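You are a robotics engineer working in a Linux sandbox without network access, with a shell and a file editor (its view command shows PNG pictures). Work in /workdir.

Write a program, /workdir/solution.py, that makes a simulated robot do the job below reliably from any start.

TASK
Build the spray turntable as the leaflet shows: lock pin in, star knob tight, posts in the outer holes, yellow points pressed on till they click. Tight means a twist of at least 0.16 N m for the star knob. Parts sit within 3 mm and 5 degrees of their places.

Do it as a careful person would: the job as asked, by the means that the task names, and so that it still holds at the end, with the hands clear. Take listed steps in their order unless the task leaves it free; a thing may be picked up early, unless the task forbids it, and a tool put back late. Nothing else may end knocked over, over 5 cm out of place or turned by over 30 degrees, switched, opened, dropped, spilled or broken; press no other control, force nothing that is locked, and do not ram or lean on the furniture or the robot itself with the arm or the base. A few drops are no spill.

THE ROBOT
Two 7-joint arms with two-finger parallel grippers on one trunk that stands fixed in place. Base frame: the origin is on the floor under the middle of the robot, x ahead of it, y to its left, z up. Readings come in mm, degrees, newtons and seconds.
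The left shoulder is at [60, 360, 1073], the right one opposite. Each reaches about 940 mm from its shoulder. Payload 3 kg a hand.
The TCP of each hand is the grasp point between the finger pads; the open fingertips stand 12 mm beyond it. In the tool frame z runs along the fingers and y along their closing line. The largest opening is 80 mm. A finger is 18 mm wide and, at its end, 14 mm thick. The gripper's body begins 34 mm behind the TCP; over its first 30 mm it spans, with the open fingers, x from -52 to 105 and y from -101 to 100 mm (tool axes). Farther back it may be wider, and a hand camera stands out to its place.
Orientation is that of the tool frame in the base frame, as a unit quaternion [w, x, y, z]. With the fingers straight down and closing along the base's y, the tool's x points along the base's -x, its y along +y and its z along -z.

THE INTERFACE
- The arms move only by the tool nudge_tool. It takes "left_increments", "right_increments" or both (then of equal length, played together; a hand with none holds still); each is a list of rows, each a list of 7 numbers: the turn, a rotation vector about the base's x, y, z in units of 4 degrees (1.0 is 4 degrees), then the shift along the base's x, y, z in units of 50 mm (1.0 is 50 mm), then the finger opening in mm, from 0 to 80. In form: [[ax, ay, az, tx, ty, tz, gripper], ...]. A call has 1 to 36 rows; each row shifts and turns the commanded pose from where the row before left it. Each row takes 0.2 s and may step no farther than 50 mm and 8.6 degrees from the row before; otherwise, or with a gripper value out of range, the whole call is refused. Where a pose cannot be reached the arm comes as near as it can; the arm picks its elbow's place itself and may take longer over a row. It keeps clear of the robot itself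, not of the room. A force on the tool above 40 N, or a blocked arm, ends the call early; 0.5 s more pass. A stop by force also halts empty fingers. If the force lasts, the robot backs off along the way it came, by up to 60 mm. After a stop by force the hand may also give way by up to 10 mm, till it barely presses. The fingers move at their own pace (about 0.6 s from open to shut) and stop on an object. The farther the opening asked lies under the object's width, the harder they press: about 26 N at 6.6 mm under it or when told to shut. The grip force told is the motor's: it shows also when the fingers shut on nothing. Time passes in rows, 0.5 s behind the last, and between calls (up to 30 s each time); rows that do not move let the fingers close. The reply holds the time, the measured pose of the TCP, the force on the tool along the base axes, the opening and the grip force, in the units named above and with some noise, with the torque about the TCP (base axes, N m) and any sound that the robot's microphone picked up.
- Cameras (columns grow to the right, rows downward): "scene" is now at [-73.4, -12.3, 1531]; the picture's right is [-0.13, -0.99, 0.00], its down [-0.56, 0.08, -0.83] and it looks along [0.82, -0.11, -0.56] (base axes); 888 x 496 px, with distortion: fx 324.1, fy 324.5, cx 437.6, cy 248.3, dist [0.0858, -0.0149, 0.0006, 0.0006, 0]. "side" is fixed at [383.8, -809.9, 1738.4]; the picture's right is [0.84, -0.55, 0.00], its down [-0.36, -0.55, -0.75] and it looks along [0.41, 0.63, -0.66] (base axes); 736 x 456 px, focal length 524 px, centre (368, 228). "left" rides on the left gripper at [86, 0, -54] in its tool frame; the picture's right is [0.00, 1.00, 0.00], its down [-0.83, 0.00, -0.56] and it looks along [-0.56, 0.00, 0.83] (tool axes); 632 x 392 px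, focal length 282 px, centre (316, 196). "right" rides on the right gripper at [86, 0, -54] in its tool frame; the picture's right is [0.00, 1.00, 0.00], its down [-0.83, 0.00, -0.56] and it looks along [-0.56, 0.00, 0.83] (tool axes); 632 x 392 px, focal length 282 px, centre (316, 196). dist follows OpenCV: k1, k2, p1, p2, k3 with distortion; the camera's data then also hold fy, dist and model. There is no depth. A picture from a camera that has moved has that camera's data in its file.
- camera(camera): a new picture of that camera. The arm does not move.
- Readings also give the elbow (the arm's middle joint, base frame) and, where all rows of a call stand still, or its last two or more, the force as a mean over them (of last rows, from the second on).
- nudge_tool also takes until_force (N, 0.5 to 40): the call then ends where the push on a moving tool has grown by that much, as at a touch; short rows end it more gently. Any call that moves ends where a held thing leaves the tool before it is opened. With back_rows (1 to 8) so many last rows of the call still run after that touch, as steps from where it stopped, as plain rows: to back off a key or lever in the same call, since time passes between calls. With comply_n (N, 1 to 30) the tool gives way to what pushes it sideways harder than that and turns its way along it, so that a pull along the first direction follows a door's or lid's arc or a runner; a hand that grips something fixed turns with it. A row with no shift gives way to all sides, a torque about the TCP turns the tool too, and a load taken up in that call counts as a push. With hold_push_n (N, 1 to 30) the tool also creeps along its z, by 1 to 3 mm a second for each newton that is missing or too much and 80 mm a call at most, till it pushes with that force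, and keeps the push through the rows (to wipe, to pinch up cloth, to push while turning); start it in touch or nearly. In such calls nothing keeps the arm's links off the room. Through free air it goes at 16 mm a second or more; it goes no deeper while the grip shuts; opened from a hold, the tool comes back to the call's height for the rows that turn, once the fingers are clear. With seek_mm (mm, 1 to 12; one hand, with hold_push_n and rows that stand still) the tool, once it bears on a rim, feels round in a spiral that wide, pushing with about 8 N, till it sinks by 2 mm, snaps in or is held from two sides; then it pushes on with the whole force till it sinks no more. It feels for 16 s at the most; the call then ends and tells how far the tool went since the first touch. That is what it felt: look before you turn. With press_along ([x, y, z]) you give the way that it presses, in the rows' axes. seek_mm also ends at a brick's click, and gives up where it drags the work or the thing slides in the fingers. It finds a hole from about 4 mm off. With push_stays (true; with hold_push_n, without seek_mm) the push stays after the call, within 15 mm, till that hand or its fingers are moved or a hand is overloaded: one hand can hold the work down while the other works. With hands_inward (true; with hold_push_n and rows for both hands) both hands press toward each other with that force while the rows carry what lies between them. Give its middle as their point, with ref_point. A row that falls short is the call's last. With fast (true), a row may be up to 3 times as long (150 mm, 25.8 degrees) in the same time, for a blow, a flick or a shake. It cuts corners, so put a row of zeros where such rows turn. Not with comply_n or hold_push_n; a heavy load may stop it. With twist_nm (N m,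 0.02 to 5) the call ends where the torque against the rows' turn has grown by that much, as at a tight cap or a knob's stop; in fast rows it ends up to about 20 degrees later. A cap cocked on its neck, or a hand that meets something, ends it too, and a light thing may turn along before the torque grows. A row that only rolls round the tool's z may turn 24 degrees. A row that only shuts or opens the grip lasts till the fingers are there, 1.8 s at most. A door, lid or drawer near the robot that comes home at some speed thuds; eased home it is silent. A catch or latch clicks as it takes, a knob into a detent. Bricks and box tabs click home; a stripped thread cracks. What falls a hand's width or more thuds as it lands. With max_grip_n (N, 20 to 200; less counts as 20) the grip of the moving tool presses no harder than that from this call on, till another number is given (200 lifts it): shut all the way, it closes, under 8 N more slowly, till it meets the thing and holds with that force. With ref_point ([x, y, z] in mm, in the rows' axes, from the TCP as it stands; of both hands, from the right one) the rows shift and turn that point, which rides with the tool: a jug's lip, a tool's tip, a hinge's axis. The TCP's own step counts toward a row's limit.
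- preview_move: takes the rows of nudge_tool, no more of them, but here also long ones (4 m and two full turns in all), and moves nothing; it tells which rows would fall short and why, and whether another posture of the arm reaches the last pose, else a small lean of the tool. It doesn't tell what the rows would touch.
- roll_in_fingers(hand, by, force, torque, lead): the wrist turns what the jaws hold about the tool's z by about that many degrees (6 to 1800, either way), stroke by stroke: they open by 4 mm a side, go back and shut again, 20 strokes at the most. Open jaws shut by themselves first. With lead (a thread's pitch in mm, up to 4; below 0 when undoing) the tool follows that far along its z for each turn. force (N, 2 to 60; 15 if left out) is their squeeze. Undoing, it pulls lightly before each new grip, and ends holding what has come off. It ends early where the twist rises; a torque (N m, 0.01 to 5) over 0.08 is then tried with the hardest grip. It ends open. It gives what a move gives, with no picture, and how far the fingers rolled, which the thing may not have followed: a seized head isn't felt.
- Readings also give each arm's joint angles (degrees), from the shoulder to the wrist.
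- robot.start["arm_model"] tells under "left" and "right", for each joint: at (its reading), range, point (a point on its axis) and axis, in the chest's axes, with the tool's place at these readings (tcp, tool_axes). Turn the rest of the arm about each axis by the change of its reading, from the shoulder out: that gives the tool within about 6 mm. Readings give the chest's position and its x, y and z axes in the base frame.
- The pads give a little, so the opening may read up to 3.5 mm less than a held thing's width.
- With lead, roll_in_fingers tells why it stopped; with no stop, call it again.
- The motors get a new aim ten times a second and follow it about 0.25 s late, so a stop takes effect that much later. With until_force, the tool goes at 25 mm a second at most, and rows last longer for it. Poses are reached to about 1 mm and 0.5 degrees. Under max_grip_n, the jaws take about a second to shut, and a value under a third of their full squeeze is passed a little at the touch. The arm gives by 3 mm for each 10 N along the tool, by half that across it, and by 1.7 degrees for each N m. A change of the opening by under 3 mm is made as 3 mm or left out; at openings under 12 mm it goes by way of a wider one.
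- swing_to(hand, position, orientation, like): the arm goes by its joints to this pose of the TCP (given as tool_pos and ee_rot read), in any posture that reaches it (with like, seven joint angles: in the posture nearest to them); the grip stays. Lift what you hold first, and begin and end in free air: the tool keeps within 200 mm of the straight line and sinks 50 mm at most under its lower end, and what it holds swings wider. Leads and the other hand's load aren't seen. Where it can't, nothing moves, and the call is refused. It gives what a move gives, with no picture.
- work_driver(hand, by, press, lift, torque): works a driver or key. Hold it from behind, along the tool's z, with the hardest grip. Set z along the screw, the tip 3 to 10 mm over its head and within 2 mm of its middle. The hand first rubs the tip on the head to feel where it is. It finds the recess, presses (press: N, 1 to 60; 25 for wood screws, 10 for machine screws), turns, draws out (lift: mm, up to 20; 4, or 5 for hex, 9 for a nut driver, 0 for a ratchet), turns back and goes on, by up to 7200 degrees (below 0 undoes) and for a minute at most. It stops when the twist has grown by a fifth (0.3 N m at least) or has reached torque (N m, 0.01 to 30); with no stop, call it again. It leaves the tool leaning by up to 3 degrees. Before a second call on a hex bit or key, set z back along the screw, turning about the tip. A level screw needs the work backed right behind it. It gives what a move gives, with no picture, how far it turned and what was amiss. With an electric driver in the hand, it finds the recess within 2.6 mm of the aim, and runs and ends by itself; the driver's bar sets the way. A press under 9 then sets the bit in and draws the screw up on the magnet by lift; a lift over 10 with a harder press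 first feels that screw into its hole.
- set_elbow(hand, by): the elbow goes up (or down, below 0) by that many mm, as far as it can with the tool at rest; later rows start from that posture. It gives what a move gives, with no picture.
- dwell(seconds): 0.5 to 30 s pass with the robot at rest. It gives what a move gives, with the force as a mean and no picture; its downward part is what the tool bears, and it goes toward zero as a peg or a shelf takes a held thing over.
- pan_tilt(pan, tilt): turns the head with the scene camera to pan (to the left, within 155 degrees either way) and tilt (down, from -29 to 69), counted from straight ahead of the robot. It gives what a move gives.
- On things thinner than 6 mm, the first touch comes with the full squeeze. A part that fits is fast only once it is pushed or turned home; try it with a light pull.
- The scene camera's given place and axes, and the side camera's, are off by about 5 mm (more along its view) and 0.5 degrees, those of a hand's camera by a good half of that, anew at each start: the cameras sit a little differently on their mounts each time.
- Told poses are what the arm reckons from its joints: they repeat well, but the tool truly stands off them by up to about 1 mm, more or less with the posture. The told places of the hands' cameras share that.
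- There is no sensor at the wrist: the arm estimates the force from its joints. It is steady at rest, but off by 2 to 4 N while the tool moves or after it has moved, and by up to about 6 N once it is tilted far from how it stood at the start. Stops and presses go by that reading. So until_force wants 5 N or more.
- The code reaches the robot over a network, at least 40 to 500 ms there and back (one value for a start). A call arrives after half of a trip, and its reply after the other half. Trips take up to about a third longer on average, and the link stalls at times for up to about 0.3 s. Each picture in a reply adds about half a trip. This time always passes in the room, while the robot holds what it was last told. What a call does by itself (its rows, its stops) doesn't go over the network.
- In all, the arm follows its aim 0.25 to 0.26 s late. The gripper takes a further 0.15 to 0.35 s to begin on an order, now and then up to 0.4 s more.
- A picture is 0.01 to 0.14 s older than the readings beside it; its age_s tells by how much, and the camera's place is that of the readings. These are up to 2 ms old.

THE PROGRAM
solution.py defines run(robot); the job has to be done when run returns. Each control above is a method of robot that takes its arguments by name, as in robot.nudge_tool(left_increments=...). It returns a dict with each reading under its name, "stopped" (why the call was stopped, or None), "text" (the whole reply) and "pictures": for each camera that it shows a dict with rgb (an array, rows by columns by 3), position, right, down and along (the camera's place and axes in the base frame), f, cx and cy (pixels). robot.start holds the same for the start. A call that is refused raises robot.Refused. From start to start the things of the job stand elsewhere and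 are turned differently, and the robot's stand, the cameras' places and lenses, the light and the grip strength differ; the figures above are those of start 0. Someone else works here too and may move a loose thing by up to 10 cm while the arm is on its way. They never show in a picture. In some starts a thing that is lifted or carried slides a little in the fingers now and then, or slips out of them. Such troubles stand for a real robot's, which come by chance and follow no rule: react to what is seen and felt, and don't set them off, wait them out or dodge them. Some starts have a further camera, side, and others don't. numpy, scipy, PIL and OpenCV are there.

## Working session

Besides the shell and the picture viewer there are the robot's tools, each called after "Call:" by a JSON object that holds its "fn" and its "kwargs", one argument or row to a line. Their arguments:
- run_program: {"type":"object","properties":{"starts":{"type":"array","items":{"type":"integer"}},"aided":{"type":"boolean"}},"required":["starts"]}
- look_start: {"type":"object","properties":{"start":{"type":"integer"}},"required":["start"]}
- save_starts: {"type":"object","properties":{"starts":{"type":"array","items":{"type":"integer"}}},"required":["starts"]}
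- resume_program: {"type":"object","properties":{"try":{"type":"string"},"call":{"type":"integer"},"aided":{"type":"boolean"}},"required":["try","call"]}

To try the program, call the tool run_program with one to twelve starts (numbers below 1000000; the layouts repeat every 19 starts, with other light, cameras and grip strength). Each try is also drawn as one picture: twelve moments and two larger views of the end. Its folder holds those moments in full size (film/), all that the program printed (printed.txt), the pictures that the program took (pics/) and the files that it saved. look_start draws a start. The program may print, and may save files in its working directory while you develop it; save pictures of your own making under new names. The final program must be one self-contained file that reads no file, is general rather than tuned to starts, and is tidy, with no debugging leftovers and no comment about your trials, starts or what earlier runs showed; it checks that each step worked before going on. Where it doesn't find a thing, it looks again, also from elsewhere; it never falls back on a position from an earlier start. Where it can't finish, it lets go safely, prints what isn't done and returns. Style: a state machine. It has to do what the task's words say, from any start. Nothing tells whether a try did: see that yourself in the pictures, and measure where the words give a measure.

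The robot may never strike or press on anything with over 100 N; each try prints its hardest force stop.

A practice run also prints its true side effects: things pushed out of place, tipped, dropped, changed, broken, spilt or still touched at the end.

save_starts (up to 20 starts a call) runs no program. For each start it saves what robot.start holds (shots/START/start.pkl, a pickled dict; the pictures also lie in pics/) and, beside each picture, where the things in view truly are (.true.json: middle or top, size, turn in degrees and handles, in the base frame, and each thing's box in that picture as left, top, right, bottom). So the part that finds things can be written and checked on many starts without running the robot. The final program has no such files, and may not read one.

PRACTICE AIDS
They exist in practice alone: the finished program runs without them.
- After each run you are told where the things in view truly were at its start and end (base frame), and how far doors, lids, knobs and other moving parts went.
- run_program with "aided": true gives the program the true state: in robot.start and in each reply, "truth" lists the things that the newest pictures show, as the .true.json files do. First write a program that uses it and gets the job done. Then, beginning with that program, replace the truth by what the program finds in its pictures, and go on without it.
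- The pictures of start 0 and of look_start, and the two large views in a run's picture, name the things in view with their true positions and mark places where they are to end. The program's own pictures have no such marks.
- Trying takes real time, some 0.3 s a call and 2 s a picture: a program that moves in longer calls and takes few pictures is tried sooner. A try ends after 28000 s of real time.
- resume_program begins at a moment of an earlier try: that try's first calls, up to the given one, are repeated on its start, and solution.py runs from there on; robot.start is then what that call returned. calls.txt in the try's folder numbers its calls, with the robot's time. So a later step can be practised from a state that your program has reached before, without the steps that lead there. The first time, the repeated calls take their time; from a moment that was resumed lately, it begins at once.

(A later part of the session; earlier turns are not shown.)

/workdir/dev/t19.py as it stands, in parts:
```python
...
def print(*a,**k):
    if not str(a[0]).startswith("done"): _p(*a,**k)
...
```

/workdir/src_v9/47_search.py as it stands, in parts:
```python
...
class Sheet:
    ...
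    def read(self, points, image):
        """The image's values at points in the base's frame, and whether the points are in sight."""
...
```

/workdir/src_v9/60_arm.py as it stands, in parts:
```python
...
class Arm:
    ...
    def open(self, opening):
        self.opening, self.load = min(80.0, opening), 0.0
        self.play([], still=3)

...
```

Call:
{"fn": "run_program", "kwargs": {
  "starts": [1,20,22,41,28,66,29,33,35,54,21,40],
  "aided": true
}}

```text
start 1: the program ran to its end; ended at 615 s after 286 calls; force stops 0; side effects: none; picture: runs/045_start1/film.png
truly, at the start (base frame, mm): nylon roller middle [525.0, 350.0, 990.0], turned -89.0 degrees; nylon roller middle [525.0, 292.0, 990.0], turned -89.0 degrees; nylon roller middle [525.0, 234.0, 990.0], turned -89.0 degrees; nylon roller middle [525.0, 176.0, 990.0], turned -89.0 degrees; bronze bushing middle [595.0, 350.0, 996.0], turned -90.0 degrees; platter middle [730.0, 280.0, 994.0], turned -90.0 degrees; long arm middle [655.0, -430.0, 985.0], turned 0.0 degrees; short arm middle [620.0, -370.0, 985.0], turned 0.0 degrees; thick washer middle [595.0, 292.0, 985.0], turned -90.0 degrees; lock pin middle [595.0, 165.0, 1000.0], turned -90.0 degrees; riser post middle [520.0, -310.0, 999.0], turned -90.0 degrees; riser post middle [576.0, -310.0, 999.0], turned -90.0 degrees; riser post middle [632.0, -310.0, 999.0], turned -90.0 degrees; riser post middle [688.0, -310.0, 999.0], turned -90.0 degrees; star knob middle [595.0, 227.0, 989.0], turned -90.0 degrees; cone point middle [520.0, -247.0, 993.0], turned -90.0 degrees
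truly, at the end (base frame, mm): nylon roller middle [525.0, 350.0, 990.0], turned -89.0 degrees; nylon roller middle [525.0, 292.0, 990.0], turned -89.0 degrees; nylon roller middle [525.0, 234.0, 990.0], turned -89.0 degrees; nylon roller middle [525.0, 176.0, 990.0], turned -89.0 degrees; bronze bushing middle [595.0, 350.0, 996.0], turned -90.0 degrees; platter middle [730.0, 280.0, 994.0], turned -90.0 degrees; long arm middle [655.0, -430.0, 985.0], turned 0.0 degrees; short arm middle [620.0, -370.0, 985.0], turned 0.0 degrees; thick washer middle [595.0, 292.0, 985.0], turned -90.0 degrees; lock pin middle [595.0, 165.0, 1000.0], turned -90.0 degrees; riser post middle [520.0, -310.0, 999.0], turned -90.0 degrees; riser post middle [576.0, -310.0, 999.0], turned -90.0 degrees; riser post middle [632.0, -310.0, 999.0], turned -90.0 degrees; riser post middle [688.0, -310.0, 999.0], turned -90.0 degrees; star knob middle [603.0, -40.0, 1076.0], turned -121.0 degrees; cone point middle [520.0, -247.0, 993.0], turned -90.0 degrees
giving up: dev: done
not done: star knob tight

start 20: the program ran to its end; ended at 711 s after 293 calls; force stops 0; side effects: none; picture: runs/045_start20/film.png
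truly, at the start (base frame, mm): nylon roller middle [525.0, 350.0, 990.0], turned -89.0 degrees; nylon roller middle [525.0, 292.0, 990.0], turned -89.0 degrees; nylon roller middle [525.0, 234.0, 990.0], turned -89.0 degrees; nylon roller middle [525.0, 176.0, 990.0], turned -89.0 degrees; bronze bushing middle [595.0, 350.0, 996.0], turned -90.0 degrees; platter middle [730.0, 280.0, 994.0], turned -90.0 degrees; long arm middle [655.0, -430.0, 985.0], turned 0.0 degrees; short arm middle [620.0, -370.0, 985.0], turned 0.0 degrees; thick washer middle [595.0, 292.0, 985.0], turned -90.0 degrees; lock pin middle [595.0, 165.0, 1000.0], turned -90.0 degrees; riser post middle [520.0, -310.0, 999.0], turned -90.0 degrees; riser post middle [576.0, -310.0, 999.0], turned -90.0 degrees; riser post middle [632.0, -310.0, 999.0], turned -90.0 degrees; riser post middle [688.0, -310.0, 999.0], turned -90.0 degrees; star knob middle [595.0, 227.0, 989.0], turned -90.0 degrees; cone point middle [520.0, -247.0, 993.0], turned -90.0 degrees
truly, at the end (base frame, mm): nylon roller middle [525.0, 350.0, 990.0], turned -89.0 degrees; nylon roller middle [525.0, 292.0, 990.0], turned -89.0 degrees; nylon roller middle [525.0, 234.0, 990.0], turned -89.0 degrees; nylon roller middle [525.0, 176.0, 990.0], turned -89.0 degrees; bronze bushing middle [595.0, 350.0, 996.0], turned -90.0 degrees; platter middle [730.0, 280.0, 994.0], turned -90.0 degrees; long arm middle [655.0, -430.0, 985.0], turned 0.0 degrees; short arm middle [620.0, -370.0, 985.0], turned 0.0 degrees; thick washer middle [595.0, 292.0, 985.0], turned -90.0 degrees; lock pin middle [595.0, 165.0, 1000.0], turned -90.0 degrees; riser post middle [520.0, -310.0, 999.0], turned -90.0 degrees; riser post middle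 [576.0, -310.0, 999.0], turned -90.0 degrees; riser post middle [632.0, -310.0, 999.0], turned -90.0 degrees; riser post middle [688.0, -310.0, 999.0], turned -90.0 degrees; star knob middle [603.0, -34.0, 1076.0], turned -120.0 degrees; cone point middle [520.0, -247.0, 993.0], turned -90.0 degrees
giving up: dev: done
not done: star knob tight

start 22: the program ran to its end; ended at 605 s after 278 calls; force stops 0; side effects: none; picture: runs/045_start22/film.png
truly, at the start (base frame, mm): nylon roller middle [525.0, 400.0, 990.0], turned -89.0 degrees; nylon roller middle [525.0, 342.0, 990.0], turned -89.0 degrees; nylon roller middle [525.0, 284.0, 990.0], turned -89.0 degrees; nylon roller middle [525.0, 226.0, 990.0], turned -89.0 degrees; bronze bushing middle [595.0, 400.0, 996.0], turned -90.0 degrees; platter middle [730.0, 330.0, 994.0], turned -90.0 degrees; long arm middle [655.0, -380.0, 985.0], turned 0.0 degrees; short arm middle [620.0, -320.0, 985.0], turned 0.0 degrees; thick washer middle [595.0, 342.0, 985.0], turned -90.0 degrees; lock pin middle [595.0, 215.0, 1000.0], turned -90.0 degrees; riser post middle [520.0, -260.0, 999.0], turned -90.0 degrees; riser post middle [576.0, -260.0, 999.0], turned -90.0 degrees; riser post middle [632.0, -260.0, 999.0], turned -90.0 degrees; riser post middle [688.0, -260.0, 999.0], turned -90.0 degrees; star knob middle [595.0, 277.0, 989.0], turned -90.0 degrees; cone point middle [520.0, -197.0, 993.0], turned -90.0 degrees
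truly, at the end (base frame, mm): nylon roller middle [525.0, 400.0, 990.0], turned -89.0 degrees; nylon roller middle [525.0, 342.0, 990.0], turned -89.0 degrees; nylon roller middle [525.0, 284.0, 990.0], turned -89.0 degrees; nylon roller middle [525.0, 226.0, 990.0], turned -89.0 degrees; bronze bushing middle [595.0, 400.0, 996.0], turned -90.0 degrees; platter middle [730.0, 330.0, 994.0], turned -90.0 degrees; long arm middle [655.0, -380.0, 985.0], turned 0.0 degrees; short arm middle [620.0, -320.0, 985.0], turned 0.0 degrees; thick washer middle [595.0, 342.0, 985.0], turned -90.0 degrees; lock pin middle [595.0, 215.0, 1000.0], turned -90.0 degrees; riser post middle [520.0, -260.0, 999.0], turned -90.0 degrees; riser post middle [576.0, -260.0, 999.0], turned -90.0 degrees; riser post middle [632.0, -260.0, 999.0], turned -90.0 degrees; riser post middle [688.0, -260.0, 999.0], turned -90.0 degrees; star knob middle [605.0, 15.0, 1076.0], turned -120.0 degrees; cone point middle [520.0, -197.0, 993.0], turned -90.0 degrees
giving up: dev: done
not done: star knob tight

start 41: the program ran to its end; ended at 653 s after 307 calls; force stops 0; side effects: none; picture: runs/045_start41/film.png
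truly, at the start (base frame, mm): nylon roller middle [525.0, 400.0, 990.0], turned -89.0 degrees; nylon roller middle [525.0, 342.0, 990.0], turned -89.0 degrees; nylon roller middle [525.0, 284.0, 990.0], turned -89.0 degrees; nylon roller middle [525.0, 226.0, 990.0], turned -89.0 degrees; bronze bushing middle [595.0, 400.0, 996.0], turned -90.0 degrees; platter middle [730.0, 330.0, 994.0], turned -90.0 degrees; long arm middle [655.0, -380.0, 985.0], turned 0.0 degrees; short arm middle [620.0, -320.0, 985.0], turned 0.0 degrees; thick washer middle [595.0, 342.0, 985.0], turned -90.0 degrees; lock pin middle [595.0, 215.0, 1000.0], turned -90.0 degrees; riser post middle [520.0, -260.0, 999.0], turned -90.0 degrees; riser post middle [576.0, -260.0, 999.0], turned -90.0 degrees; riser post middle [632.0, -260.0, 999.0], turned -90.0 degrees; riser post middle [688.0, -260.0, 999.0], turned -90.0 degrees; star knob middle [595.0, 277.0, 989.0], turned -90.0 degrees; cone point middle [520.0, -197.0, 993.0], turned -90.0 degrees
truly, at the end (base frame, mm): nylon roller middle [525.0, 400.0, 990.0], turned -89.0 degrees; nylon roller middle [525.0, 342.0, 990.0], turned -89.0 degrees; nylon roller middle [525.0, 284.0, 990.0], turned -89.0 degrees; nylon roller middle [525.0, 226.0, 990.0], turned -89.0 degrees; bronze bushing middle [595.0, 400.0, 996.0], turned -90.0 degrees; platter middle [730.0, 330.0, 994.0], turned -90.0 degrees; long arm middle [655.0, -380.0, 985.0], turned 0.0 degrees; short arm middle [620.0, -320.0, 985.0], turned 0.0 degrees; thick washer middle [595.0, 342.0, 985.0], turned -90.0 degrees; lock pin middle [595.0, 215.0, 1000.0], turned -90.0 degrees; riser post middle [520.0, -260.0, 999.0], turned -90.0 degrees; riser post middle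 [576.0, -260.0, 999.0], turned -90.0 degrees; riser post middle [632.0, -260.0, 999.0], turned -90.0 degrees; riser post middle [688.0, -260.0, 999.0], turned -90.0 degrees; star knob middle [605.0, 15.0, 1076.0], turned -120.0 degrees; cone point middle [520.0, -197.0, 993.0], turned -90.0 degrees
giving up: dev: done
not done: star knob tight

start 28: the program ran to its end; ended at 1758 s after 687 calls; force stops 0; side effects: none; picture: runs/045_start28/film.png
truly, at the start (base frame, mm): nylon roller middle [525.0, 300.0, 990.0], turned -89.0 degrees; nylon roller middle [525.0, 242.0, 990.0], turned -89.0 degrees; nylon roller middle [525.0, 184.0, 990.0], turned -89.0 degrees; nylon roller middle [525.0, 126.0, 990.0], turned -89.0 degrees; bronze bushing middle [595.0, 300.0, 996.0], turned -90.0 degrees; platter middle [730.0, 230.0, 994.0], turned -90.0 degrees; long arm middle [655.0, -480.0, 985.0], turned 0.0 degrees; short arm middle [620.0, -420.0, 985.0], turned 0.0 degrees; thick washer middle [595.0, 242.0, 985.0], turned -90.0 degrees; lock pin middle [595.0, 115.0, 1000.0], turned -90.0 degrees; riser post middle [520.0, -360.0, 999.0], turned -90.0 degrees; riser post middle [576.0, -360.0, 999.0], turned -90.0 degrees; riser post middle [632.0, -360.0, 999.0], turned -90.0 degrees; riser post middle [688.0, -360.0, 999.0], turned -90.0 degrees; star knob middle [595.0, 177.0, 989.0], turned -90.0 degrees; cone point middle [520.0, -297.0, 993.0], turned -90.0 degrees
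truly, at the end (base frame, mm): nylon roller middle [525.0, 300.0, 990.0], turned -89.0 degrees; nylon roller middle [525.0, 242.0, 990.0], turned -89.0 degrees; nylon roller middle [525.0, 184.0, 990.0], turned -89.0 degrees; nylon roller middle [525.0, 126.0, 990.0], turned -89.0 degrees; bronze bushing middle [595.0, 300.0, 996.0], turned -90.0 degrees; platter middle [730.0, 230.0, 994.0], turned -90.0 degrees; long arm middle [655.0, -480.0, 985.0], turned 0.0 degrees; short arm middle [620.0, -420.0, 985.0], turned 0.0 degrees; thick washer middle [595.0, 242.0, 985.0], turned -90.0 degrees; lock pin middle [595.0, 115.0, 1000.0], turned -90.0 degrees; riser post middle [520.0, -360.0, 999.0], turned -90.0 degrees; riser post middle [576.0, -360.0, 999.0], turned -90.0 degrees; riser post middle [632.0, -360.0, 999.0], turned -90.0 degrees; riser post middle [688.0, -360.0, 999.0], turned -90.0 degrees; star knob middle [603.0, -87.0, 1079.0], turned 41.0 degrees; cone point middle [520.0, -297.0, 993.0], turned -90.0 degrees
giving up: dev: done
not done: star knob tight

start 66: the program ran to its end; ended at 1910 s after 681 calls; force stops 0; side effects: none; picture: runs/045_start66/film.png
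truly, at the start (base frame, mm): nylon roller middle [525.0, 300.0, 990.0], turned -89.0 degrees; nylon roller middle [525.0, 242.0, 990.0], turned -89.0 degrees; nylon roller middle [525.0, 184.0, 990.0], turned -89.0 degrees; nylon roller middle [525.0, 126.0, 990.0], turned -89.0 degrees; bronze bushing middle [595.0, 300.0, 996.0], turned -90.0 degrees; platter middle [730.0, 230.0, 994.0], turned -90.0 degrees; long arm middle [655.0, -480.0, 985.0], turned 0.0 degrees; short arm middle [620.0, -420.0, 985.0], turned 0.0 degrees; thick washer middle [595.0, 242.0, 985.0], turned -90.0 degrees; lock pin middle [595.0, 115.0, 1000.0], turned -90.0 degrees; riser post middle [520.0, -360.0, 999.0], turned -90.0 degrees; riser post middle [576.0, -360.0, 999.0], turned -90.0 degrees; riser post middle [632.0, -360.0, 999.0], turned -90.0 degrees; riser post middle [688.0, -360.0, 999.0], turned -90.0 degrees; star knob middle [595.0, 177.0, 989.0], turned -90.0 degrees; cone point middle [520.0, -297.0, 993.0], turned -90.0 degrees
truly, at the end (base frame, mm): nylon roller middle [525.0, 300.0, 990.0], turned -89.0 degrees; nylon roller middle [525.0, 242.0, 990.0], turned -89.0 degrees; nylon roller middle [525.0, 184.0, 990.0], turned -89.0 degrees; nylon roller middle [525.0, 126.0, 990.0], turned -89.0 degrees; bronze bushing middle [595.0, 300.0, 996.0], turned -90.0 degrees; platter middle [730.0, 230.0, 994.0], turned -90.0 degrees; long arm middle [655.0, -480.0, 985.0], turned 0.0 degrees; short arm middle [620.0, -420.0, 985.0], turned 0.0 degrees; thick washer middle [595.0, 242.0, 985.0], turned -90.0 degrees; lock pin middle [595.0, 115.0, 1000.0], turned -90.0 degrees; riser post middle [520.0, -360.0, 999.0], turned -90.0 degrees; riser post middle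 [576.0, -360.0, 999.0], turned -90.0 degrees; riser post middle [632.0, -360.0, 999.0], turned -90.0 degrees; riser post middle [688.0, -360.0, 999.0], turned -90.0 degrees; star knob middle [605.0, -83.0, 1076.0], turned -18.0 degrees; cone point middle [520.0, -297.0, 993.0], turned -90.0 degrees
giving up: dev: done
not done: star knob tight

start 29: the program ran to its end; ended at 2245 s after 886 calls; force stops 0; side effects: none; picture: runs/045_start29/film.png
truly, at the start (base frame, mm): nylon roller middle [525.0, 250.0, 990.0], turned -89.0 degrees; nylon roller middle [525.0, 192.0, 990.0], turned -89.0 degrees; nylon roller middle [525.0, 134.0, 990.0], turned -89.0 degrees; nylon roller middle [525.0, 76.0, 990.0], turned -89.0 degrees; bronze bushing middle [595.0, 250.0, 996.0], turned -90.0 degrees; platter middle [730.0, 180.0, 994.0], turned -90.0 degrees; long arm middle [655.0, -530.0, 985.0], turned 0.0 degrees; short arm middle [620.0, -470.0, 985.0], turned 0.0 degrees; thick washer middle [595.0, 192.0, 985.0], turned -90.0 degrees; lock pin middle [595.0, 65.0, 1000.0], turned -90.0 degrees; riser post middle [520.0, -410.0, 999.0], turned -90.0 degrees; riser post middle [576.0, -410.0, 999.0], turned -90.0 degrees; riser post middle [632.0, -410.0, 999.0], turned -90.0 degrees; riser post middle [688.0, -410.0, 999.0], turned -90.0 degrees; star knob middle [595.0, 127.0, 989.0], turned -90.0 degrees; cone point middle [520.0, -347.0, 993.0], turned -90.0 degrees
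truly, at the end (base frame, mm): nylon roller middle [546.0, -133.0, 1008.0], turned -90.0 degrees; nylon roller middle [608.0, -195.0, 1008.0], turned 0.0 degrees; nylon roller middle [608.0, -71.0, 1008.0], turned 0.0 degrees; nylon roller middle [670.0, -133.0, 1008.0], turned 90.0 degrees; bronze bushing middle [608.0, -133.0, 1012.0], turned -124.0 degrees; platter middle [607.0, -133.0, 1040.0], turned -91.0 degrees; long arm middle [607.0, -133.0, 1049.0], turned 88.0 degrees; short arm middle [608.0, -133.0, 1049.0], turned -2.0 degrees; thick washer middle [608.0, -133.0, 1060.0], turned -74.0 degrees; lock pin middle [556.0, -184.0, 1023.0], turned -124.0 degrees; riser post middle [520.0, -410.0, 999.0], turned -90.0 degrees; riser post middle [576.0, -410.0, 999.0], turned -90.0 degrees; riser post middle [632.0, -410.0, 999.0], turned -90.0 degrees; riser post middle [688.0, -410.0, 999.0], turned -90.0 degrees; star knob middle [608.0, -134.0, 1075.0], turned 168.0 degrees; cone point middle [520.0, -347.0, 993.0], turned -90.0 degrees
giving up: dev: done
not done: star knob tight; post 1 in its outer hole; post 2 in its out

start 33: the program ran to its end; ended at 1242 s after 671 calls; force stops 0; side effects: tt knob is still touched; picture: runs/045_start33/film.png
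truly, at the start (base frame, mm): nylon roller middle [525.0, 250.0, 990.0], turned -89.0 degrees; nylon roller middle [525.0, 192.0, 990.0], turned -89.0 degrees; nylon roller middle [525.0, 134.0, 990.0], turned -89.0 degrees; nylon roller middle [525.0, 76.0, 990.0], turned -89.0 degrees; bronze bushing middle [595.0, 250.0, 996.0], turned -90.0 degrees; platter middle [730.0, 180.0, 994.0], turned -90.0 degrees; long arm middle [655.0, -530.0, 985.0], turned 0.0 degrees; short arm middle [620.0, -470.0, 985.0], turned 0.0 degrees; thick washer middle [595.0, 192.0, 985.0], turned -90.0 degrees; lock pin middle [595.0, 65.0, 1000.0], turned -90.0 degrees; riser post middle [520.0, -410.0, 999.0], turned -90.0 degrees; riser post middle [576.0, -410.0, 999.0], turned -90.0 degrees; riser post middle [632.0, -410.0, 999.0], turned -90.0 degrees; riser post middle [688.0, -410.0, 999.0], turned -90.0 degrees; star knob middle [595.0, 127.0, 989.0], turned -90.0 degrees; cone point middle [520.0, -347.0, 993.0], turned -90.0 degrees
truly, at the end (base frame, mm): nylon roller middle [540.0, -137.0, 1008.0], turned 90.0 degrees; nylon roller middle [602.0, -199.0, 1008.0], turned -179.0 degrees; nylon roller middle [601.0, -75.0, 1008.0], turned 180.0 degrees; nylon roller middle [664.0, -136.0, 1008.0], turned -89.0 degrees; bronze bushing middle [602.0, -137.0, 1012.0], turned -114.0 degrees; platter middle [602.0, -137.0, 1040.0], turned -89.0 degrees; long arm middle [602.0, -137.0, 1049.0], turned 91.0 degrees; short arm middle [602.0, -137.0, 1049.0], turned 1.0 degrees; thick washer middle [602.0, -137.0, 1060.0], turned -66.0 degrees; lock pin middle [551.0, -189.0, 1023.0], turned -123.0 degrees; riser post middle [520.0, -410.0, 999.0], turned -90.0 degrees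; riser post middle [576.0, -410.0, 999.0], turned -90.0 degrees; riser post middle [632.0, -410.0, 999.0], turned -90.0 degrees; riser post middle [688.0, -410.0, 999.0], turned -90.0 degrees; star knob middle [602.0, -136.0, 1084.0], turned 0.0 degrees; cone point middle [520.0, -347.0, 993.0], turned -90.0 degrees
the roller stopped 17.2 mm short of its seat
approach: the bushing is not where it was
approach: the platter is not where it was
approach: the platter is not where it was
verify: the platter is not seen to be home
giving up: dev: the right arm did not reach its pose
not done: star knob tight; post 1 in its outer hole; post 2 in its out

start 35: the program ran to its end; ended at 1017 s after 596 calls; force stops 0; side effects: tt knob is still touched; picture: runs/045_start35/film.png
truly, at the start (base frame, mm): nylon roller middle [575.0, 400.0, 990.0], turned -89.0 degrees; nylon roller middle [575.0, 342.0, 990.0], turned -89.0 degrees; nylon roller middle [575.0, 284.0, 990.0], turned -89.0 degrees; nylon roller middle [575.0, 226.0, 990.0], turned -89.0 degrees; bronze bushing middle [645.0, 400.0, 996.0], turned -90.0 degrees; platter middle [780.0, 330.0, 994.0], turned -90.0 degrees; long arm middle [705.0, -380.0, 985.0], turned 0.0 degrees; short arm middle [670.0, -320.0, 985.0], turned 0.0 degrees; thick washer middle [645.0, 342.0, 985.0], turned -90.0 degrees; lock pin middle [645.0, 215.0, 1000.0], turned -90.0 degrees; riser post middle [570.0, -260.0, 999.0], turned -90.0 degrees; riser post middle [626.0, -260.0, 999.0], turned -90.0 degrees; riser post middle [682.0, -260.0, 999.0], turned -90.0 degrees; riser post middle [738.0, -260.0, 999.0], turned -90.0 degrees; star knob middle [645.0, 277.0, 989.0], turned -90.0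 degrees; cone point middle [570.0, -197.0, 993.0], turned -90.0 degrees
truly, at the end (base frame, mm): nylon roller middle [694.0, 19.0, 1008.0], turned 75.0 degrees; nylon roller middle [650.0, 93.0, 1008.0], turned -14.0 degrees; nylon roller middle [619.0, -27.0, 1008.0], turned -14.0 degrees; nylon roller middle [575.0, 49.0, 1008.0], turned 76.0 degrees; bronze bushing middle [634.0, 33.0, 1012.0], turned -129.0 degrees; platter middle [635.0, 33.0, 1040.0], turned -105.0 degrees; long arm middle [635.0, 33.0, 1049.0], turned 75.0 degrees; short arm middle [635.0, 33.0, 1048.0], turned -16.0 degrees; thick washer middle [634.0, 33.0, 1059.0], turned -146.0 degrees; lock pin middle [572.0, -4.0, 1023.0], turned -103.0 degrees; riser post middle [570.0, -260.0, 999.0], turned -90.0 degrees; riser post middle [626.0, -260.0, 999.0], turned -90.0 degrees; riser post middle [682.0, -260.0, 999.0], turned -90.0 degrees; riser post middle [738.0, -260.0, 999.0], turned -90.0 degrees; star knob middle [635.0, 33.0, 1075.0], turned -35.0 degrees; cone point middle [570.0, -197.0, 993.0], turned -90.0 degrees
verify: the roller is not seen to be home
carry: the part has left the fingers
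verify: the bushing is not seen to be home
carry: the part has left the fingers
the short arm stopped 14.0 mm short of its seat
giving up: dev: stopped in row 1 (left hand): the held thing left the 
not done: star knob tight; post 1 in its outer hole; post 2 in its out

start 54: the program ran to its end; ended at 961 s after 511 calls; force stops 0; side effects: tt knob is still touched; picture: runs/045_start54/film.png
truly, at the start (base frame, mm): nylon roller middle [575.0, 400.0, 990.0], turned -89.0 degrees; nylon roller middle [575.0, 342.0, 990.0], turned -89.0 degrees; nylon roller middle [575.0, 284.0, 990.0], turned -89.0 degrees; nylon roller middle [575.0, 226.0, 990.0], turned -89.0 degrees; bronze bushing middle [645.0, 400.0, 996.0], turned -90.0 degrees; platter middle [780.0, 330.0, 994.0], turned -90.0 degrees; long arm middle [705.0, -380.0, 985.0], turned 0.0 degrees; short arm middle [670.0, -320.0, 985.0], turned 0.0 degrees; thick washer middle [645.0, 342.0, 985.0], turned -90.0 degrees; lock pin middle [645.0, 215.0, 1000.0], turned -90.0 degrees; riser post middle [570.0, -260.0, 999.0], turned -90.0 degrees; riser post middle [626.0, -260.0, 999.0], turned -90.0 degrees; riser post middle [682.0, -260.0, 999.0], turned -90.0 degrees; riser post middle [738.0, -260.0, 999.0], turned -90.0 degrees; star knob middle [645.0, 277.0, 989.0], turned -90.0 degrees; cone point middle [570.0, -197.0, 993.0], turned -90.0 degrees
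truly, at the end (base frame, mm): nylon roller middle [716.0, 14.0, 1008.0], turned -90.0 degrees; nylon roller middle [655.0, 77.0, 1008.0], turned -180.0 degrees; nylon roller middle [655.0, -47.0, 1008.0], turned -179.0 degrees; nylon roller middle [593.0, 15.0, 1008.0], turned -90.0 degrees; bronze bushing middle [654.0, 15.0, 1012.0], turned -130.0 degrees; platter middle [655.0, 15.0, 1040.0], turned -91.0 degrees; long arm middle [655.0, 15.0, 1049.0], turned 89.0 degrees; short arm middle [655.0, 15.0, 1049.0], turned 178.0 degrees; thick washer middle [655.0, 14.0, 1060.0], turned -92.0 degrees; lock pin middle [603.0, -37.0, 1023.0], turned -91.0 degrees; riser post middle [570.0, -260.0, 999.0], turned -90.0 degrees; riser post middle [626.0, -260.0, 999.0], turned -90.0 degrees; riser post middle [682.0, -260.0, 999.0], turned -90.0 degrees; riser post middle [738.0, -260.0, 999.0], turned -90.0 degrees; star knob middle [654.0, 13.0, 1087.0], turned -60.0 degrees; cone point middle [570.0, -197.0, 993.0], turned -90.0 degrees
giving up: dev: the left arm did not reach its pose
not done: star knob tight; post 1 in its outer hole; post 2 in its out

start 21: the program ran to its end; ended at 1202 s after 588 calls; force stops 0; side effects: none; picture: runs/045_start21/film.png
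truly, at the start (base frame, mm): nylon roller middle [513.0, -230.0, 990.0], turned -134.0 degrees; nylon roller middle [472.0, -271.0, 990.0], turned -134.0 degrees; nylon roller middle [431.0, -312.0, 990.0], turned -134.0 degrees; nylon roller middle [390.0, -353.0, 990.0], turned -134.0 degrees; bronze bushing middle [562.0, -279.0, 996.0], turned -135.0 degrees; platter middle [608.0, -424.0, 994.0], turned -135.0 degrees; long arm middle [53.0, -873.0, 985.0], turned -45.0 degrees; short arm middle [71.0, -806.0, 985.0], turned -45.0 degrees; thick washer middle [521.0, -320.0, 985.0], turned -135.0 degrees; lock pin middle [431.0, -410.0, 1000.0], turned -135.0 degrees; riser post middle [43.0, -693.0, 999.0], turned -135.0 degrees; riser post middle [82.0, -733.0, 999.0], turned -135.0 degrees; riser post middle [122.0, -772.0, 999.0], turned -135.0 degrees; riser post middle [161.0, -812.0, 999.0], turned -135.0 degrees; star knob middle [475.0, -366.0, 989.0], turned -135.0 degrees; cone point middle [87.0, -648.0, 993.0], turned -135.0 degrees
truly, at the end (base frame, mm): nylon roller middle [249.0, -607.0, 1008.0], turned 134.0 degrees; nylon roller middle [338.0, -521.0, 1008.0], turned -46.0 degrees; nylon roller middle [336.0, -609.0, 1008.0], turned -136.0 degrees; nylon roller middle [250.0, -519.0, 1008.0], turned -124.0 degrees; bronze bushing middle [293.0, -564.0, 1012.0], turned 176.0 degrees; platter middle [294.0, -564.0, 1040.0], turned -135.0 degrees; long arm middle [293.0, -564.0, 1049.0], turned 45.0 degrees; short arm middle [294.0, -564.0, 1049.0], turned -45.0 degrees; thick washer middle [293.0, -564.0, 1060.0], turned 158.0 degrees; lock pin middle [220.0, -563.0, 1023.0], turned -170.0 degrees; riser post middle [42.0, -693.0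, 999.0], turned -135.0 degrees; riser post middle [82.0, -733.0, 999.0], turned -135.0 degrees; riser post middle [122.0, -773.0, 999.0], turned -135.0 degrees; riser post middle [161.0, -812.0, 999.0], turned -135.0 degrees; star knob middle [293.0, -563.0, 1075.0], turned 67.0 degrees; cone point middle [87.0, -649.0, 993.0], turned -135.0 degrees
insert: the part has left the fingers
giving up: dev: done
not done: star knob tight; post 1 in its outer hole; post 2 in its out

start 40: the program ran to its end; ended at 1289 s after 574 calls; force stops 0; side effects: none; picture: runs/045_start40/film.png
truly, at the start (base frame, mm): nylon roller middle [513.0, -230.0, 990.0], turned -134.0 degrees; nylon roller middle [472.0, -271.0, 990.0], turned -134.0 degrees; nylon roller middle [431.0, -312.0, 990.0], turned -134.0 degrees; nylon roller middle [390.0, -353.0, 990.0], turned -134.0 degrees; bronze bushing middle [562.0, -279.0, 996.0], turned -135.0 degrees; platter middle [608.0, -424.0, 994.0], turned -135.0 degrees; long arm middle [53.0, -873.0, 985.0], turned -45.0 degrees; short arm middle [71.0, -806.0, 985.0], turned -45.0 degrees; thick washer middle [521.0, -320.0, 985.0], turned -135.0 degrees; lock pin middle [431.0, -410.0, 1000.0], turned -135.0 degrees; riser post middle [42.0, -693.0, 999.0], turned -135.0 degrees; riser post middle [82.0, -733.0, 999.0], turned -135.0 degrees; riser post middle [122.0, -772.0, 999.0], turned -135.0 degrees; riser post middle [161.0, -812.0, 999.0], turned -135.0 degrees; star knob middle [475.0, -366.0, 989.0], turned -135.0 degrees; cone point middle [87.0, -648.0, 993.0], turned -135.0 degrees
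truly, at the end (base frame, mm): nylon roller middle [252.0, -602.0, 1008.0], turned 135.0 degrees; nylon roller middle [340.0, -516.0, 1008.0], turned 135.0 degrees; nylon roller middle [340.0, -603.0, 1008.0], turned -135.0 degrees; nylon roller middle [253.0, -514.0, 1008.0], turned 45.0 degrees; bronze bushing middle [297.0, -559.0, 1012.0], turned 155.0 degrees; platter middle [296.0, -559.0, 1040.0], turned -135.0 degrees; long arm middle [297.0, -559.0, 1049.0], turned 44.0 degrees; short arm middle [296.0, -559.0, 1049.0], turned -46.0 degrees; thick washer middle [296.0, -559.0, 1060.0], turned 172.0 degrees; lock pin middle [223.0, -558.0, 1023.0], turned -177.0 degrees; riser post middle [42.0, -693.0, 999.0], turned -135.0 degrees; riser post middle [82.0, -733.0, 999.0], turned -135.0 degrees; riser post middle [122.0, -772.0, 999.0], turned -135.0 degrees; riser post middle [161.0, -812.0, 999.0], turned -135.0 degrees; star knob middle [296.0, -559.0, 1075.0], turned -14.0 degrees; cone point middle [87.0, -648.0, 993.0], turned -135.0 degrees
giving up: dev: done
not done: star knob tight; post 1 in its outer hole; post 2 in its out
```

```bash
cd /workdir; for r in runs/045_*; do echo == $r $(grep "  K range" $r/log.txt) $(grep giving $r/log.txt | cut -c1-80); grep "  K W" $r/log.txt | python3 -c "
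import sys,re
for l in sys.stdin:
    w=l.split(); keep=[x for i,x in enumerate(w) if '/' not in x or x.endswith('T') or i<9 or int(x.split('/')[0])>2300]
    print(' '.join(keep[1:]).replace(':0.',':.').replace(':-0.',':-.')[:420])"; done
```

```text
== runs/045_start1 K range -120 60 bare 1 giving up: dev: done
W0 rise 9 touch 83.7 y60 181/83.3 360/82.3 2159/76.3T 2160:1.6 76.3
W2 rise 9 touch 83.7 y-120 180/83.3 360/82.3 2157/76.3T 2157/76.3T 2161:.9 76.3
== runs/045_start20 K range -120 60 bare 1 giving up: dev: done
W0 rise 9 touch 83.7 y60 180/83.3 360/82.3 2159/76.3T 2158/76.3T 2160:1.5 76.3
W2 rise 9 touch 83.7 y-119 181/83.3 361/82.3 2160/76.3T 2161:1.1 76.3
== runs/045_start21 K range -60 120 bare 0 giving up: dev: done
W3 rise 8 touch 83.7 y15 180/83.3 360/82.3 2459/75.3 2466:.1 2472:.1 2478:.1 2484:.1 2490:.1 2496:.2 2502:.2 2508:.1 2514:.1 2520:.3 2525:.3 2530:.3 2535:.7 2540:.8 2544:.9 2547:.9 2547:.8 2548:.7 2548:.8 2548:.9 74.7
W2 rise 0 touch 75.3 y171 24/81.0T 30:.0 36:.0 42:.1 48:.1 2310/75.0 2320/75.3T 2332:.0 2340:-.1 2347:.1 2354:-.0 2460/75.3 2467:.0 2474:.1 2481:.1 2488:.1 2495:.1 2503:.0 2510:.0 2518:.0 2525:.1 2532:.1 2539:.1 2546:.2 2553:.1 2560:.1 2568:.0 2575:.1 2582:.2 2589:.1 2596:.2 2603:.1 2610:.1 2617:.1 2624:.2 76.0
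== runs/045_start22 K range -120 60 bare 1 giving up: dev: done
W0 rise 5 touch 83.7 y60 180/83.3 361/82.3 2161/76.3T 2161:1.0 76.3
W3 rise 10 touch 83.7 y-120 179/83.3 360/82.3 2149/76.3T 2155:.6 2160/76.3T 2160:.9 76.3
== runs/045_start28 K range -120 60 bare 1 giving up: dev: done
W1 rise 6 touch 83.7 y61 181/83.3 361/82.3 2162/76.3T 2162:.9 76.3
W3 rise 9 touch 87.0 y-119 179/86.3 361/83.3 2320/76.3T 2324:.1 2327:-.0 2340/76.3T 2342:.9 2343:1.0 76.3
W0f rise 8 touch 87.0 y60 180/86.7 347/83.3 79.3
== runs/045_start29 K range -60 120 bare 0 giving up: dev: done
W2 rise 8 touch 86.3 y60 180/83.3 360/82.3 2339/75.7 2460/75.3 2467:.1 2474:.1 2481:.2 2487:.1 2494:.1 2501:.1 2508:.1 2515:.1 2521:.4 2528:.3 2534:.3 2541:.3 2547:.3 2553:.5 2559:.4 2565:.5 2570:.6 2576:.6 2582:.7 2587:.7 2593:.8 2598:1.0 74.7
W2 rise 0 touch 75.3 y-152 28/75.3 39/75.3 75.3
== runs/045_start33 K range -60 120 bare 0 giving up: dev: the right arm did not reach its pose
W2 rise 9 touch 83.7 y60 180/83.3 360/82.3 2340/75.7 2460/75.3 2466:-.0 2472:-.1 2478:.1 2485:.1 2491:.2 2497:-.1 2503:-.0 2509:.1 2515:-.0 2521:.4 2527:.4 2533:.5 2538:.7 2543:.9 2547:1.0 74.7
== runs/045_start35 K range -120 60 bare 0 giving up: dev: stopped in row 1 (left hand): the held thing left the tool; the
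== runs/045_start40 K range -60 120 bare 0 giving up: dev: done
W3 rise 8 touch 83.7 y15 180/83.3 360/82.3 2339/75.7 2344/75.7T 2350:-.0 2357:-.1 2364:-.1 2371:.0 2460/75.3 2467:.1 2474:.2 2480:.1 2487:.0 2494:.1 2501:.2 2508:.1 2514:.1 2521:.1 2528:.2 2534:.2 2541:.2 2547:.4 2553:.3 2560:.2 2566:.5 2572:.5 2578:.5 2584:.5 2590:.7 2596:.7 2601:.7 2606:.8 2612:1.0 74.7
W2 rise 9 touch 83.7 y-105 180/83.3 360/82.3 691/81.3T 693:-.1 701:.0 708:-.1 1521/78.3T 1526:.1 1534:-.2 1541:.0 1548:.1 2305/75.7T 2311:.0 2318:.0 2325:-.0 2332:.0 2429/75.3T 2429:1.2 75.3
== runs/045_start41 K range -120 60 bare 1 giving up: dev: done
W0 rise 9 touch 83.7 y60 179/83.3 360/82.3 2160/76.3T 2160:1.0 76.3
W3 rise 8 touch 83.7 y-120 179/83.3 360/82.3 1526/78.3T 1532:.0 1539:.1 1546:.1 1552:.2 2160/76.3T 2160:.5 2160:.6 2160:.5 2160:.3 2160/76.3T 2160:.7 2160:.6 2160:.6 76.3
== runs/045_start54 K range -120 60 bare 0 giving up: dev: the left arm did not reach its pose
W1 rise 5 touch 83.7 y0 180/83.3 359/82.3 2340/75.7 2459/75.3 2465:.1 2472:.2 2478:.2 2484:.2 2490:.1 2496:.2 2502:.1 2508:.1 2515:.2 2520:.2 2526:.3 2532:.5 2537:.6 2541:.6 2546:1.0 74.7
== runs/045_start66 K range -120 60 bare 1 giving up: dev: done
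W1 rise 8 touch 83.7 y60 180/83.3 360/82.3 2159/76.3T 2159:.5 2159:.5 2159:.5 76.3
W3 rise 9 touch 87.0 y-120 180/83.7 360/82.7 2292/76.3T 2292:.5 2292:.7 2292:.7 76.3
W0f rise 9 touch 87.0 y60 180/83.3 360/82.7 76.3
```

```bash
cd /workdir && python3 - <<'E'
import glob,re
qs=[];bars=[]
for r in sorted(glob.glob('runs/0[2-4]*_start*')):
    try: t=open(r+'/log.txt').read()
    except: continue
    for seg in t.split('choose == ')[1:]:
        if seg.startswith('point') and 'mounting True' in seg[:200] and 'start119' not in r and '] align' in seg:
            qs+=[(float(q),r[5:]) for q in re.findall(r'sight_host q([0-9.]+)',seg[:seg.index('] align')])]
        if seg.startswith(('long arm','short arm')):
            m=re.findall(r'\] insert .* at \[(.*?)\]',seg)
            if m and float(m[-1].split()[2])>3.5: bars.append((r[5:],seg[:5],[x.split()[2] for x in m],'done:' in seg))
qs.sort(); print(len(qs),qs[:16]); print(bars)
E
```

```text
162 [(0.05, '029_start108'), (0.1, '029_start108'), (0.16, '029_start102'), (0.19, '029_start108'), (0.48, '024_start66'), (0.5, '024_start70'), (0.5, '027_start97'), (0.51, '024_start66'), (0.51, '027_start87'), (0.51, '027_start97'), (0.54, '027_start97'), (0.54, '029_start105'), (0.54, '039_start115'), (0.55, '024_start80'), (0.55, '029_start106'), (0.56, '024_start66')]
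[('024_start65', 'short', ['9.67'], True), ('024_start66', 'short', ['7.06'], True), ('024_start68', 'short', ['10.01'], True), ('024_start70', 'short', ['10.73'], True), ('024_start80', 'short', ['4.09'], True), ('027_start88', 'short', ['11.57'], True), ('027_start91', 'short', ['9.78'], True), ('027_start92', 'short', ['9.7'], True), ('027_start96', 'short', ['10.97'], True), ('027_start97', 'short', ['3.89'], True), ('029_start100', 'short', ['11.38'], True), ('029_start101', 'short', ['3.77'], True), ('029_start105', 'short', ['12.38'], True), ('029_start106', 'short', ['37.44', '6.44'], True), ('039_start112', 'short', ['38.1', '5.98'], True), ('039_start114', 'short', ['9.32'], True), ('039_start119', 'short', ['10.73'], True), ('044_start117', 'short', ['11.47'], True), ('045_start21', 'short', ['9.86'], True), ('045_start33', 'short', ['9.86'], True), ('045_start35', 'short', ['36.91', '5.95'], True)]
```

```bash
cd /workdir && grep -n "POST = " -A6 src/30_kit.py && grep -n "def tighten" -A60 src/70_job.py && grep -n "def sight_host" -A45 src/70_job.py && grep -n "def align" -A50 src/70_job.py
```

```text
183:POST = Kind(
184-    "post", Shape().round([(2.7, 0), (3.9, 2), (3.9, 14)])
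185-    .round([(10, 14.4), (10, 34.4), (8.5, 35.8)], rings=(0, 1))
186-    .round([(3.9, 35.8), (3.9, 41.5), (2.8, 44)], rings=(2,)),
187-    "black", 20, by_the_sides(20, (14.2, 34.4), {29: 0, 32: 0.5, 25: 0.3, 21: 0.6}) + by_the_ends(0, 44, 2.5),
188-    turns(15), (90,), lead=14, slack=1.8, stand=block(14, 15), raised=1.4)
189-CONE = Kind(
463:    def tighten(self):
464-        """Screws the knob down until it resists with well over the twist asked for.
465-
466-        The hand aims too low while it turns: pressed on the board, the light base does not turn along.
467-        """
468-        arm, width, start, press = self.arm, self.move.grip.width, self.arm.tool, 6.0
469-        spindle = (start @ self.held + self.seat)[:3, 3] / 2
470-        to_go = max(360 * (start @ self.held - self.step.final)[2, 3] / THREAD_PITCH, 0)
471-        low, high = self.stroke_range(spindle)
472-        angle = turned = 0.0
473-
474-        def tool(to, lower=0.0):
475-            sunk = THREAD_PITCH / 360 * min(turned + max(angle - to, 0), to_go)
476-            return about(spindle, to) @ raised(start, -sunk - lower)
477-
478-        def way(to, step, lower=0.0):
479-            return [tool(a, lower) for a in np.linspace(angle, to, math.ceil(abs(to - angle) / step) + 1)]
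480-
481-        for _ in range(120):
482-            end, loaded = min(low, angle - 20), -np.inf
483-            if arm.play([tool(angle, press / 2), *way(end, 6, press), tool(end)], twist_nm=0.45):
484-                end = angle - 100 + wrap(heading(arm.tool[:3, 1]) - heading(start[:3, 1]) - angle + 100) - 5
485-                arm.play([tool(end, press)], still=2)
486-                loaded = arm.reading("wrist_torque")[2]
487-                arm.play([tool(end + 1)])
488-            angle, turned, on_tips = end, turned + angle - end, arm.width > 37.5
489-            arm.open(width + OPEN_BY)
490-            resisting = loaded - arm.reading("wrist_torque")[2]
491-            if resisting > 0.35:
492-                print(f"the knob holds against {resisting:.2f} N m")
493-                self.step.secured = self.step.threaded = turned > to_go - 900
494-                return self.release
495-            if turned > to_go + 1600:
496-                break
497-            lobes = angle + on_tips * STROKE / 2
498-            back = max(lobes + (high + 10 - lobes) // STROKE * STROKE, angle)
499-            arm.play(way(back, 7.5)[1:-1])
500-            arm.settle(tool(back), 0.7)
501-            angle, self.step.threaded = back, False
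502-            arm.shut(width, leeway=3)
503-            self.step.threaded, self.part.local = turned > 540 or to_go < 1500, arm.tool @ self.held
504-        self.step.threaded = False
505-        raise Trouble("the knob does not get tight")
506-
507-    def click(self):
508-        """Presses the point on with a fingertip until it snaps; one that is silent under two firm presses was home.
509-
510-        It is not gripped meanwhile: that would wedge its post in the hole, and make it jump when let go.
511-        """
512-        planner = Planner(self.workers, self.room([self.part]), CONE)
513-        arm, tool = planner.press(carry(self.part.pose, POINT_HEIGHT * UP), self.arm)
514-        self.use(arm)
515-        arm.travel(self.room(), raised(tool, 12), 0)
516-        arm.settle(raised(tool, 4), 0.7)
517-        arm.play([], still=2)
518-        arm.sounds, rest, firm = "", arm.reading("contact_force")[2], False
519-        for _ in range(20):
520-            arm.glide(raised(arm.aim, -2), still=2)
521-            firm = arm.reading("contact_force")[2] - rest > 29
522-            if firm or "snap" in arm.sounds or arm.tool[2, 3] < tool[2, 3] - 8:
523-                break
75:    def sight_host(self, views, host, cargo=()):
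76-        """The host's pose as these pictures show it, or None; its own turn is kept."""
77-        around = self.things([host, self.part]) + list(cargo)
78-        may_turn = host is not self.base and not host.kind.is_round
79-        spread, starts = (1, 1, 0.1, 0.01, 0.01, may_turn + 0.01), grid(rz=(-1.5, 0, 1.5) if may_turn else (0,))
80-        pose, share = refine(views, host.kind.shape, host.pose, spread, around, starts=starts)
81-        if share < self.SEEN or gap(pose, host.pose) > 8:
82-            return None
83-        if may_turn:
84-            host.local = host.local @ turn(z=wrap(yaw_of(pose) - yaw_of(host.pose)))
85-        return pose
86-
87-    def sight_held(self, view):
88-        """Updates the held part's pose in the tool; False if it is not seen there.
89-
90-        A small shift along the line of sight alone is put down to blur.
91-        """
92-        shape, pose, around = self.part.kind.shape, view.tool @ self.held, self.things([self.part])
93-        found, share = refine([view], shape, pose, (0.5, 0.5, 0.5, 0.2, 1, 0.2), around, view.tool, (4,) + FINE)
94-        near, far = grid((-4, 0, 4), z=(-4, 0, 4), ry=(-8, 0, 8)), grid((-8, 0, 8), z=(-6, 0, 6), ry=range(-40, 41, 10))
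95-        for starts, enough in ((near, 0.7), (far, 0.45)):
96-            if share < enough:
97-                slid = refine([view], shape, pose, (5, 0.5, 5, 0.5, 10, 0.5), around, view.tool, starts=starts)
98-                plainly = share < 0.45 or np.linalg.norm(carry(slid[0] - pose, shape.corners()), axis=1).max() > 3
99-                found, share = slid if plainly and slid[1] > max(1.15 * share, share + 0.08, 0.44) else (found, share)
100-        ray, moved = unit(view.tool[:3, 3] - view.pose[:3, 3]), carry(found - pose, inverse(self.held)[:3, 3])
101-        if np.linalg.norm(np.cross(moved, ray)) < 1.5 and abs(moved @ ray) < 4:
102-            found = shift(*-(moved @ ray) * ray) @ found
103-        if share > self.SEEN:
104-            self.held = inverse(view.tool) @ found
105-        return share > self.SEEN
106-
107-    def pushed_base(self, views):
108-        """The base's pose if the pictures show that it has been pushed or turned, else None."""
109-        views = [view for view in views if view.inside(view.project(self.base.middle), 20)][-3:]
110-        built = [part for part in self.parts if part is self.base or part.host and part.kind is not PLATTER]
111-        shape = merged([(part.kind.shape, part.pose) for part in built], self.base.pose, edges=True)
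112-        around, pose = self.things(built), self.base.pose
113-        best = pose, refine(views, shape, pose, (0.3, 0.3, 0.3, 0.01, 0.01, 0.1), around, pose, FINE)[1]
114-        lost = best[1] < self.SEEN + 0.1
115-        far, askew = (range(-24, 25, 12), range(-30, 31, 5)) if lost else ((0,), (-4, 0, 4))
116-        for spread, starts in ((0.01, grid(far, far)), (4, grid(far[1:-1] or far, far[1:-1] or far, rz=askew))):
117-            found = refine(views, shape, pose, LEVEL[:5] + (spread,), around, pose, (12,) + WIDE, starts)
118-            best = found if found[1] > max(best[1] + 0.05, self.SEEN) else best
119-        return None if alike(BASE, best[0], pose, 2, 1.5) else best[0]
120-
351:    def align(self):
352-        """Sees the part in the fingers and its seat in one picture, and brings the one over the other."""
353-        arm, kind, step, move = self.arm, self.part.kind, self.step, self.move
354-        step.begun, view = True, arm.look()
355-        if not self.sight_held(view):
356-            arm.glide(raised(arm.aim, 35), still=2)
357-            view = arm.look()
358-            if not self.sight_held(view):
359-                raise Trouble(f"the {kind.name} is not seen in the fingers")
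360-        for _ in range(4):
361-            slid = move.grip.pose @ self.held
362-            far, tilt = np.linalg.norm(slid[:3, 3]), np.linalg.norm(rotation_between(SAME, slid))
363-            if far > 4 or tilt > 6:
364-                planner = self.planner_in_hand()
365-                seat = planner.seat(step, np.inf)
366-                if np.isfinite(seat.costs[0, 0]):
367-                    move.grip, move.goal = planner.grips[0], seat.poses[0, 0]
368-                    return self.carry
369-                if far > 8 or tilt > 12:
370-                    raise Trouble(f"the {kind.name} has slid too far in the fingers")
371-                self.held[:3, :3] = move.grip.pose[:3, :3].T
372-            relative, host = inverse(step.place) @ move.goal, None
373-            if kind is not PLATTER:
374-                host = self.sight_host([view], step.host.part, [(kind.shape, view.tool @ self.held)])
375-            if host is None and kind is CONE and self.knocks:
376-                self.unmount(step.host)
377-                raise Trouble("the post is not seen in its hole")
378-            self.seat = self.seat if host is None else host @ step.seat
379-            self.goal = self.seat @ relative
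380-            over = raised(self.goal, self.seat[2, 3] + kind.lead + 6 - self.goal[2, 3]) @ inverse(self.held)
381-            if gap(arm.tool, over) < 3 and np.linalg.norm(rotation_between(arm.tool, over)) < 3:
382-                across = (0, -1.2, 1.2, -2.2, 2.2)[self.knocks] * unit(over[:3, 0] * (1, 1, 0))
383-                arm.settle(shift(*across) @ over)
384-                return self.line_up if kind is PIN else self.insert
385-            arm.settle(raised(over, 4), 0.7)
386-            view = arm.look()
387-            self.sight_held(view)
388-        raise Trouble(f"the {kind.name} does not come to rest over its seat")
389-
390-    def line_up(self):
391-        """Dips the pin into the platter's notch and draws that over the socket; the platter turns freely."""
392-        arm, platter = self.arm, next(part for part in self.parts if part.kind is PLATTER)
393-        around = self.things([platter, self.part]) + [(PIN.shape, arm.tool @ self.held)]
394-        seen, share = refine([arm.look()], PLATTER.shape, platter.pose, (1, 1, 0.1, 0.01, 0.01, 3), around,
395-                             starts=grid(rz=range(-44, 45, 4)))
396-        spindle, socket = self.base.pose[:3, 3], self.goal[:3, 3]
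397-        off = wrap(yaw_of(seen) - yaw_of(self.base.pose), 180) * (share > self.SEEN)
398-        home, dip = self.goal @ inverse(self.held), 19
399-
400-        def tool(angle, height):
401-            return shift(*carry(about(spindle, angle), socket) - socket + height * UP) @ home
```

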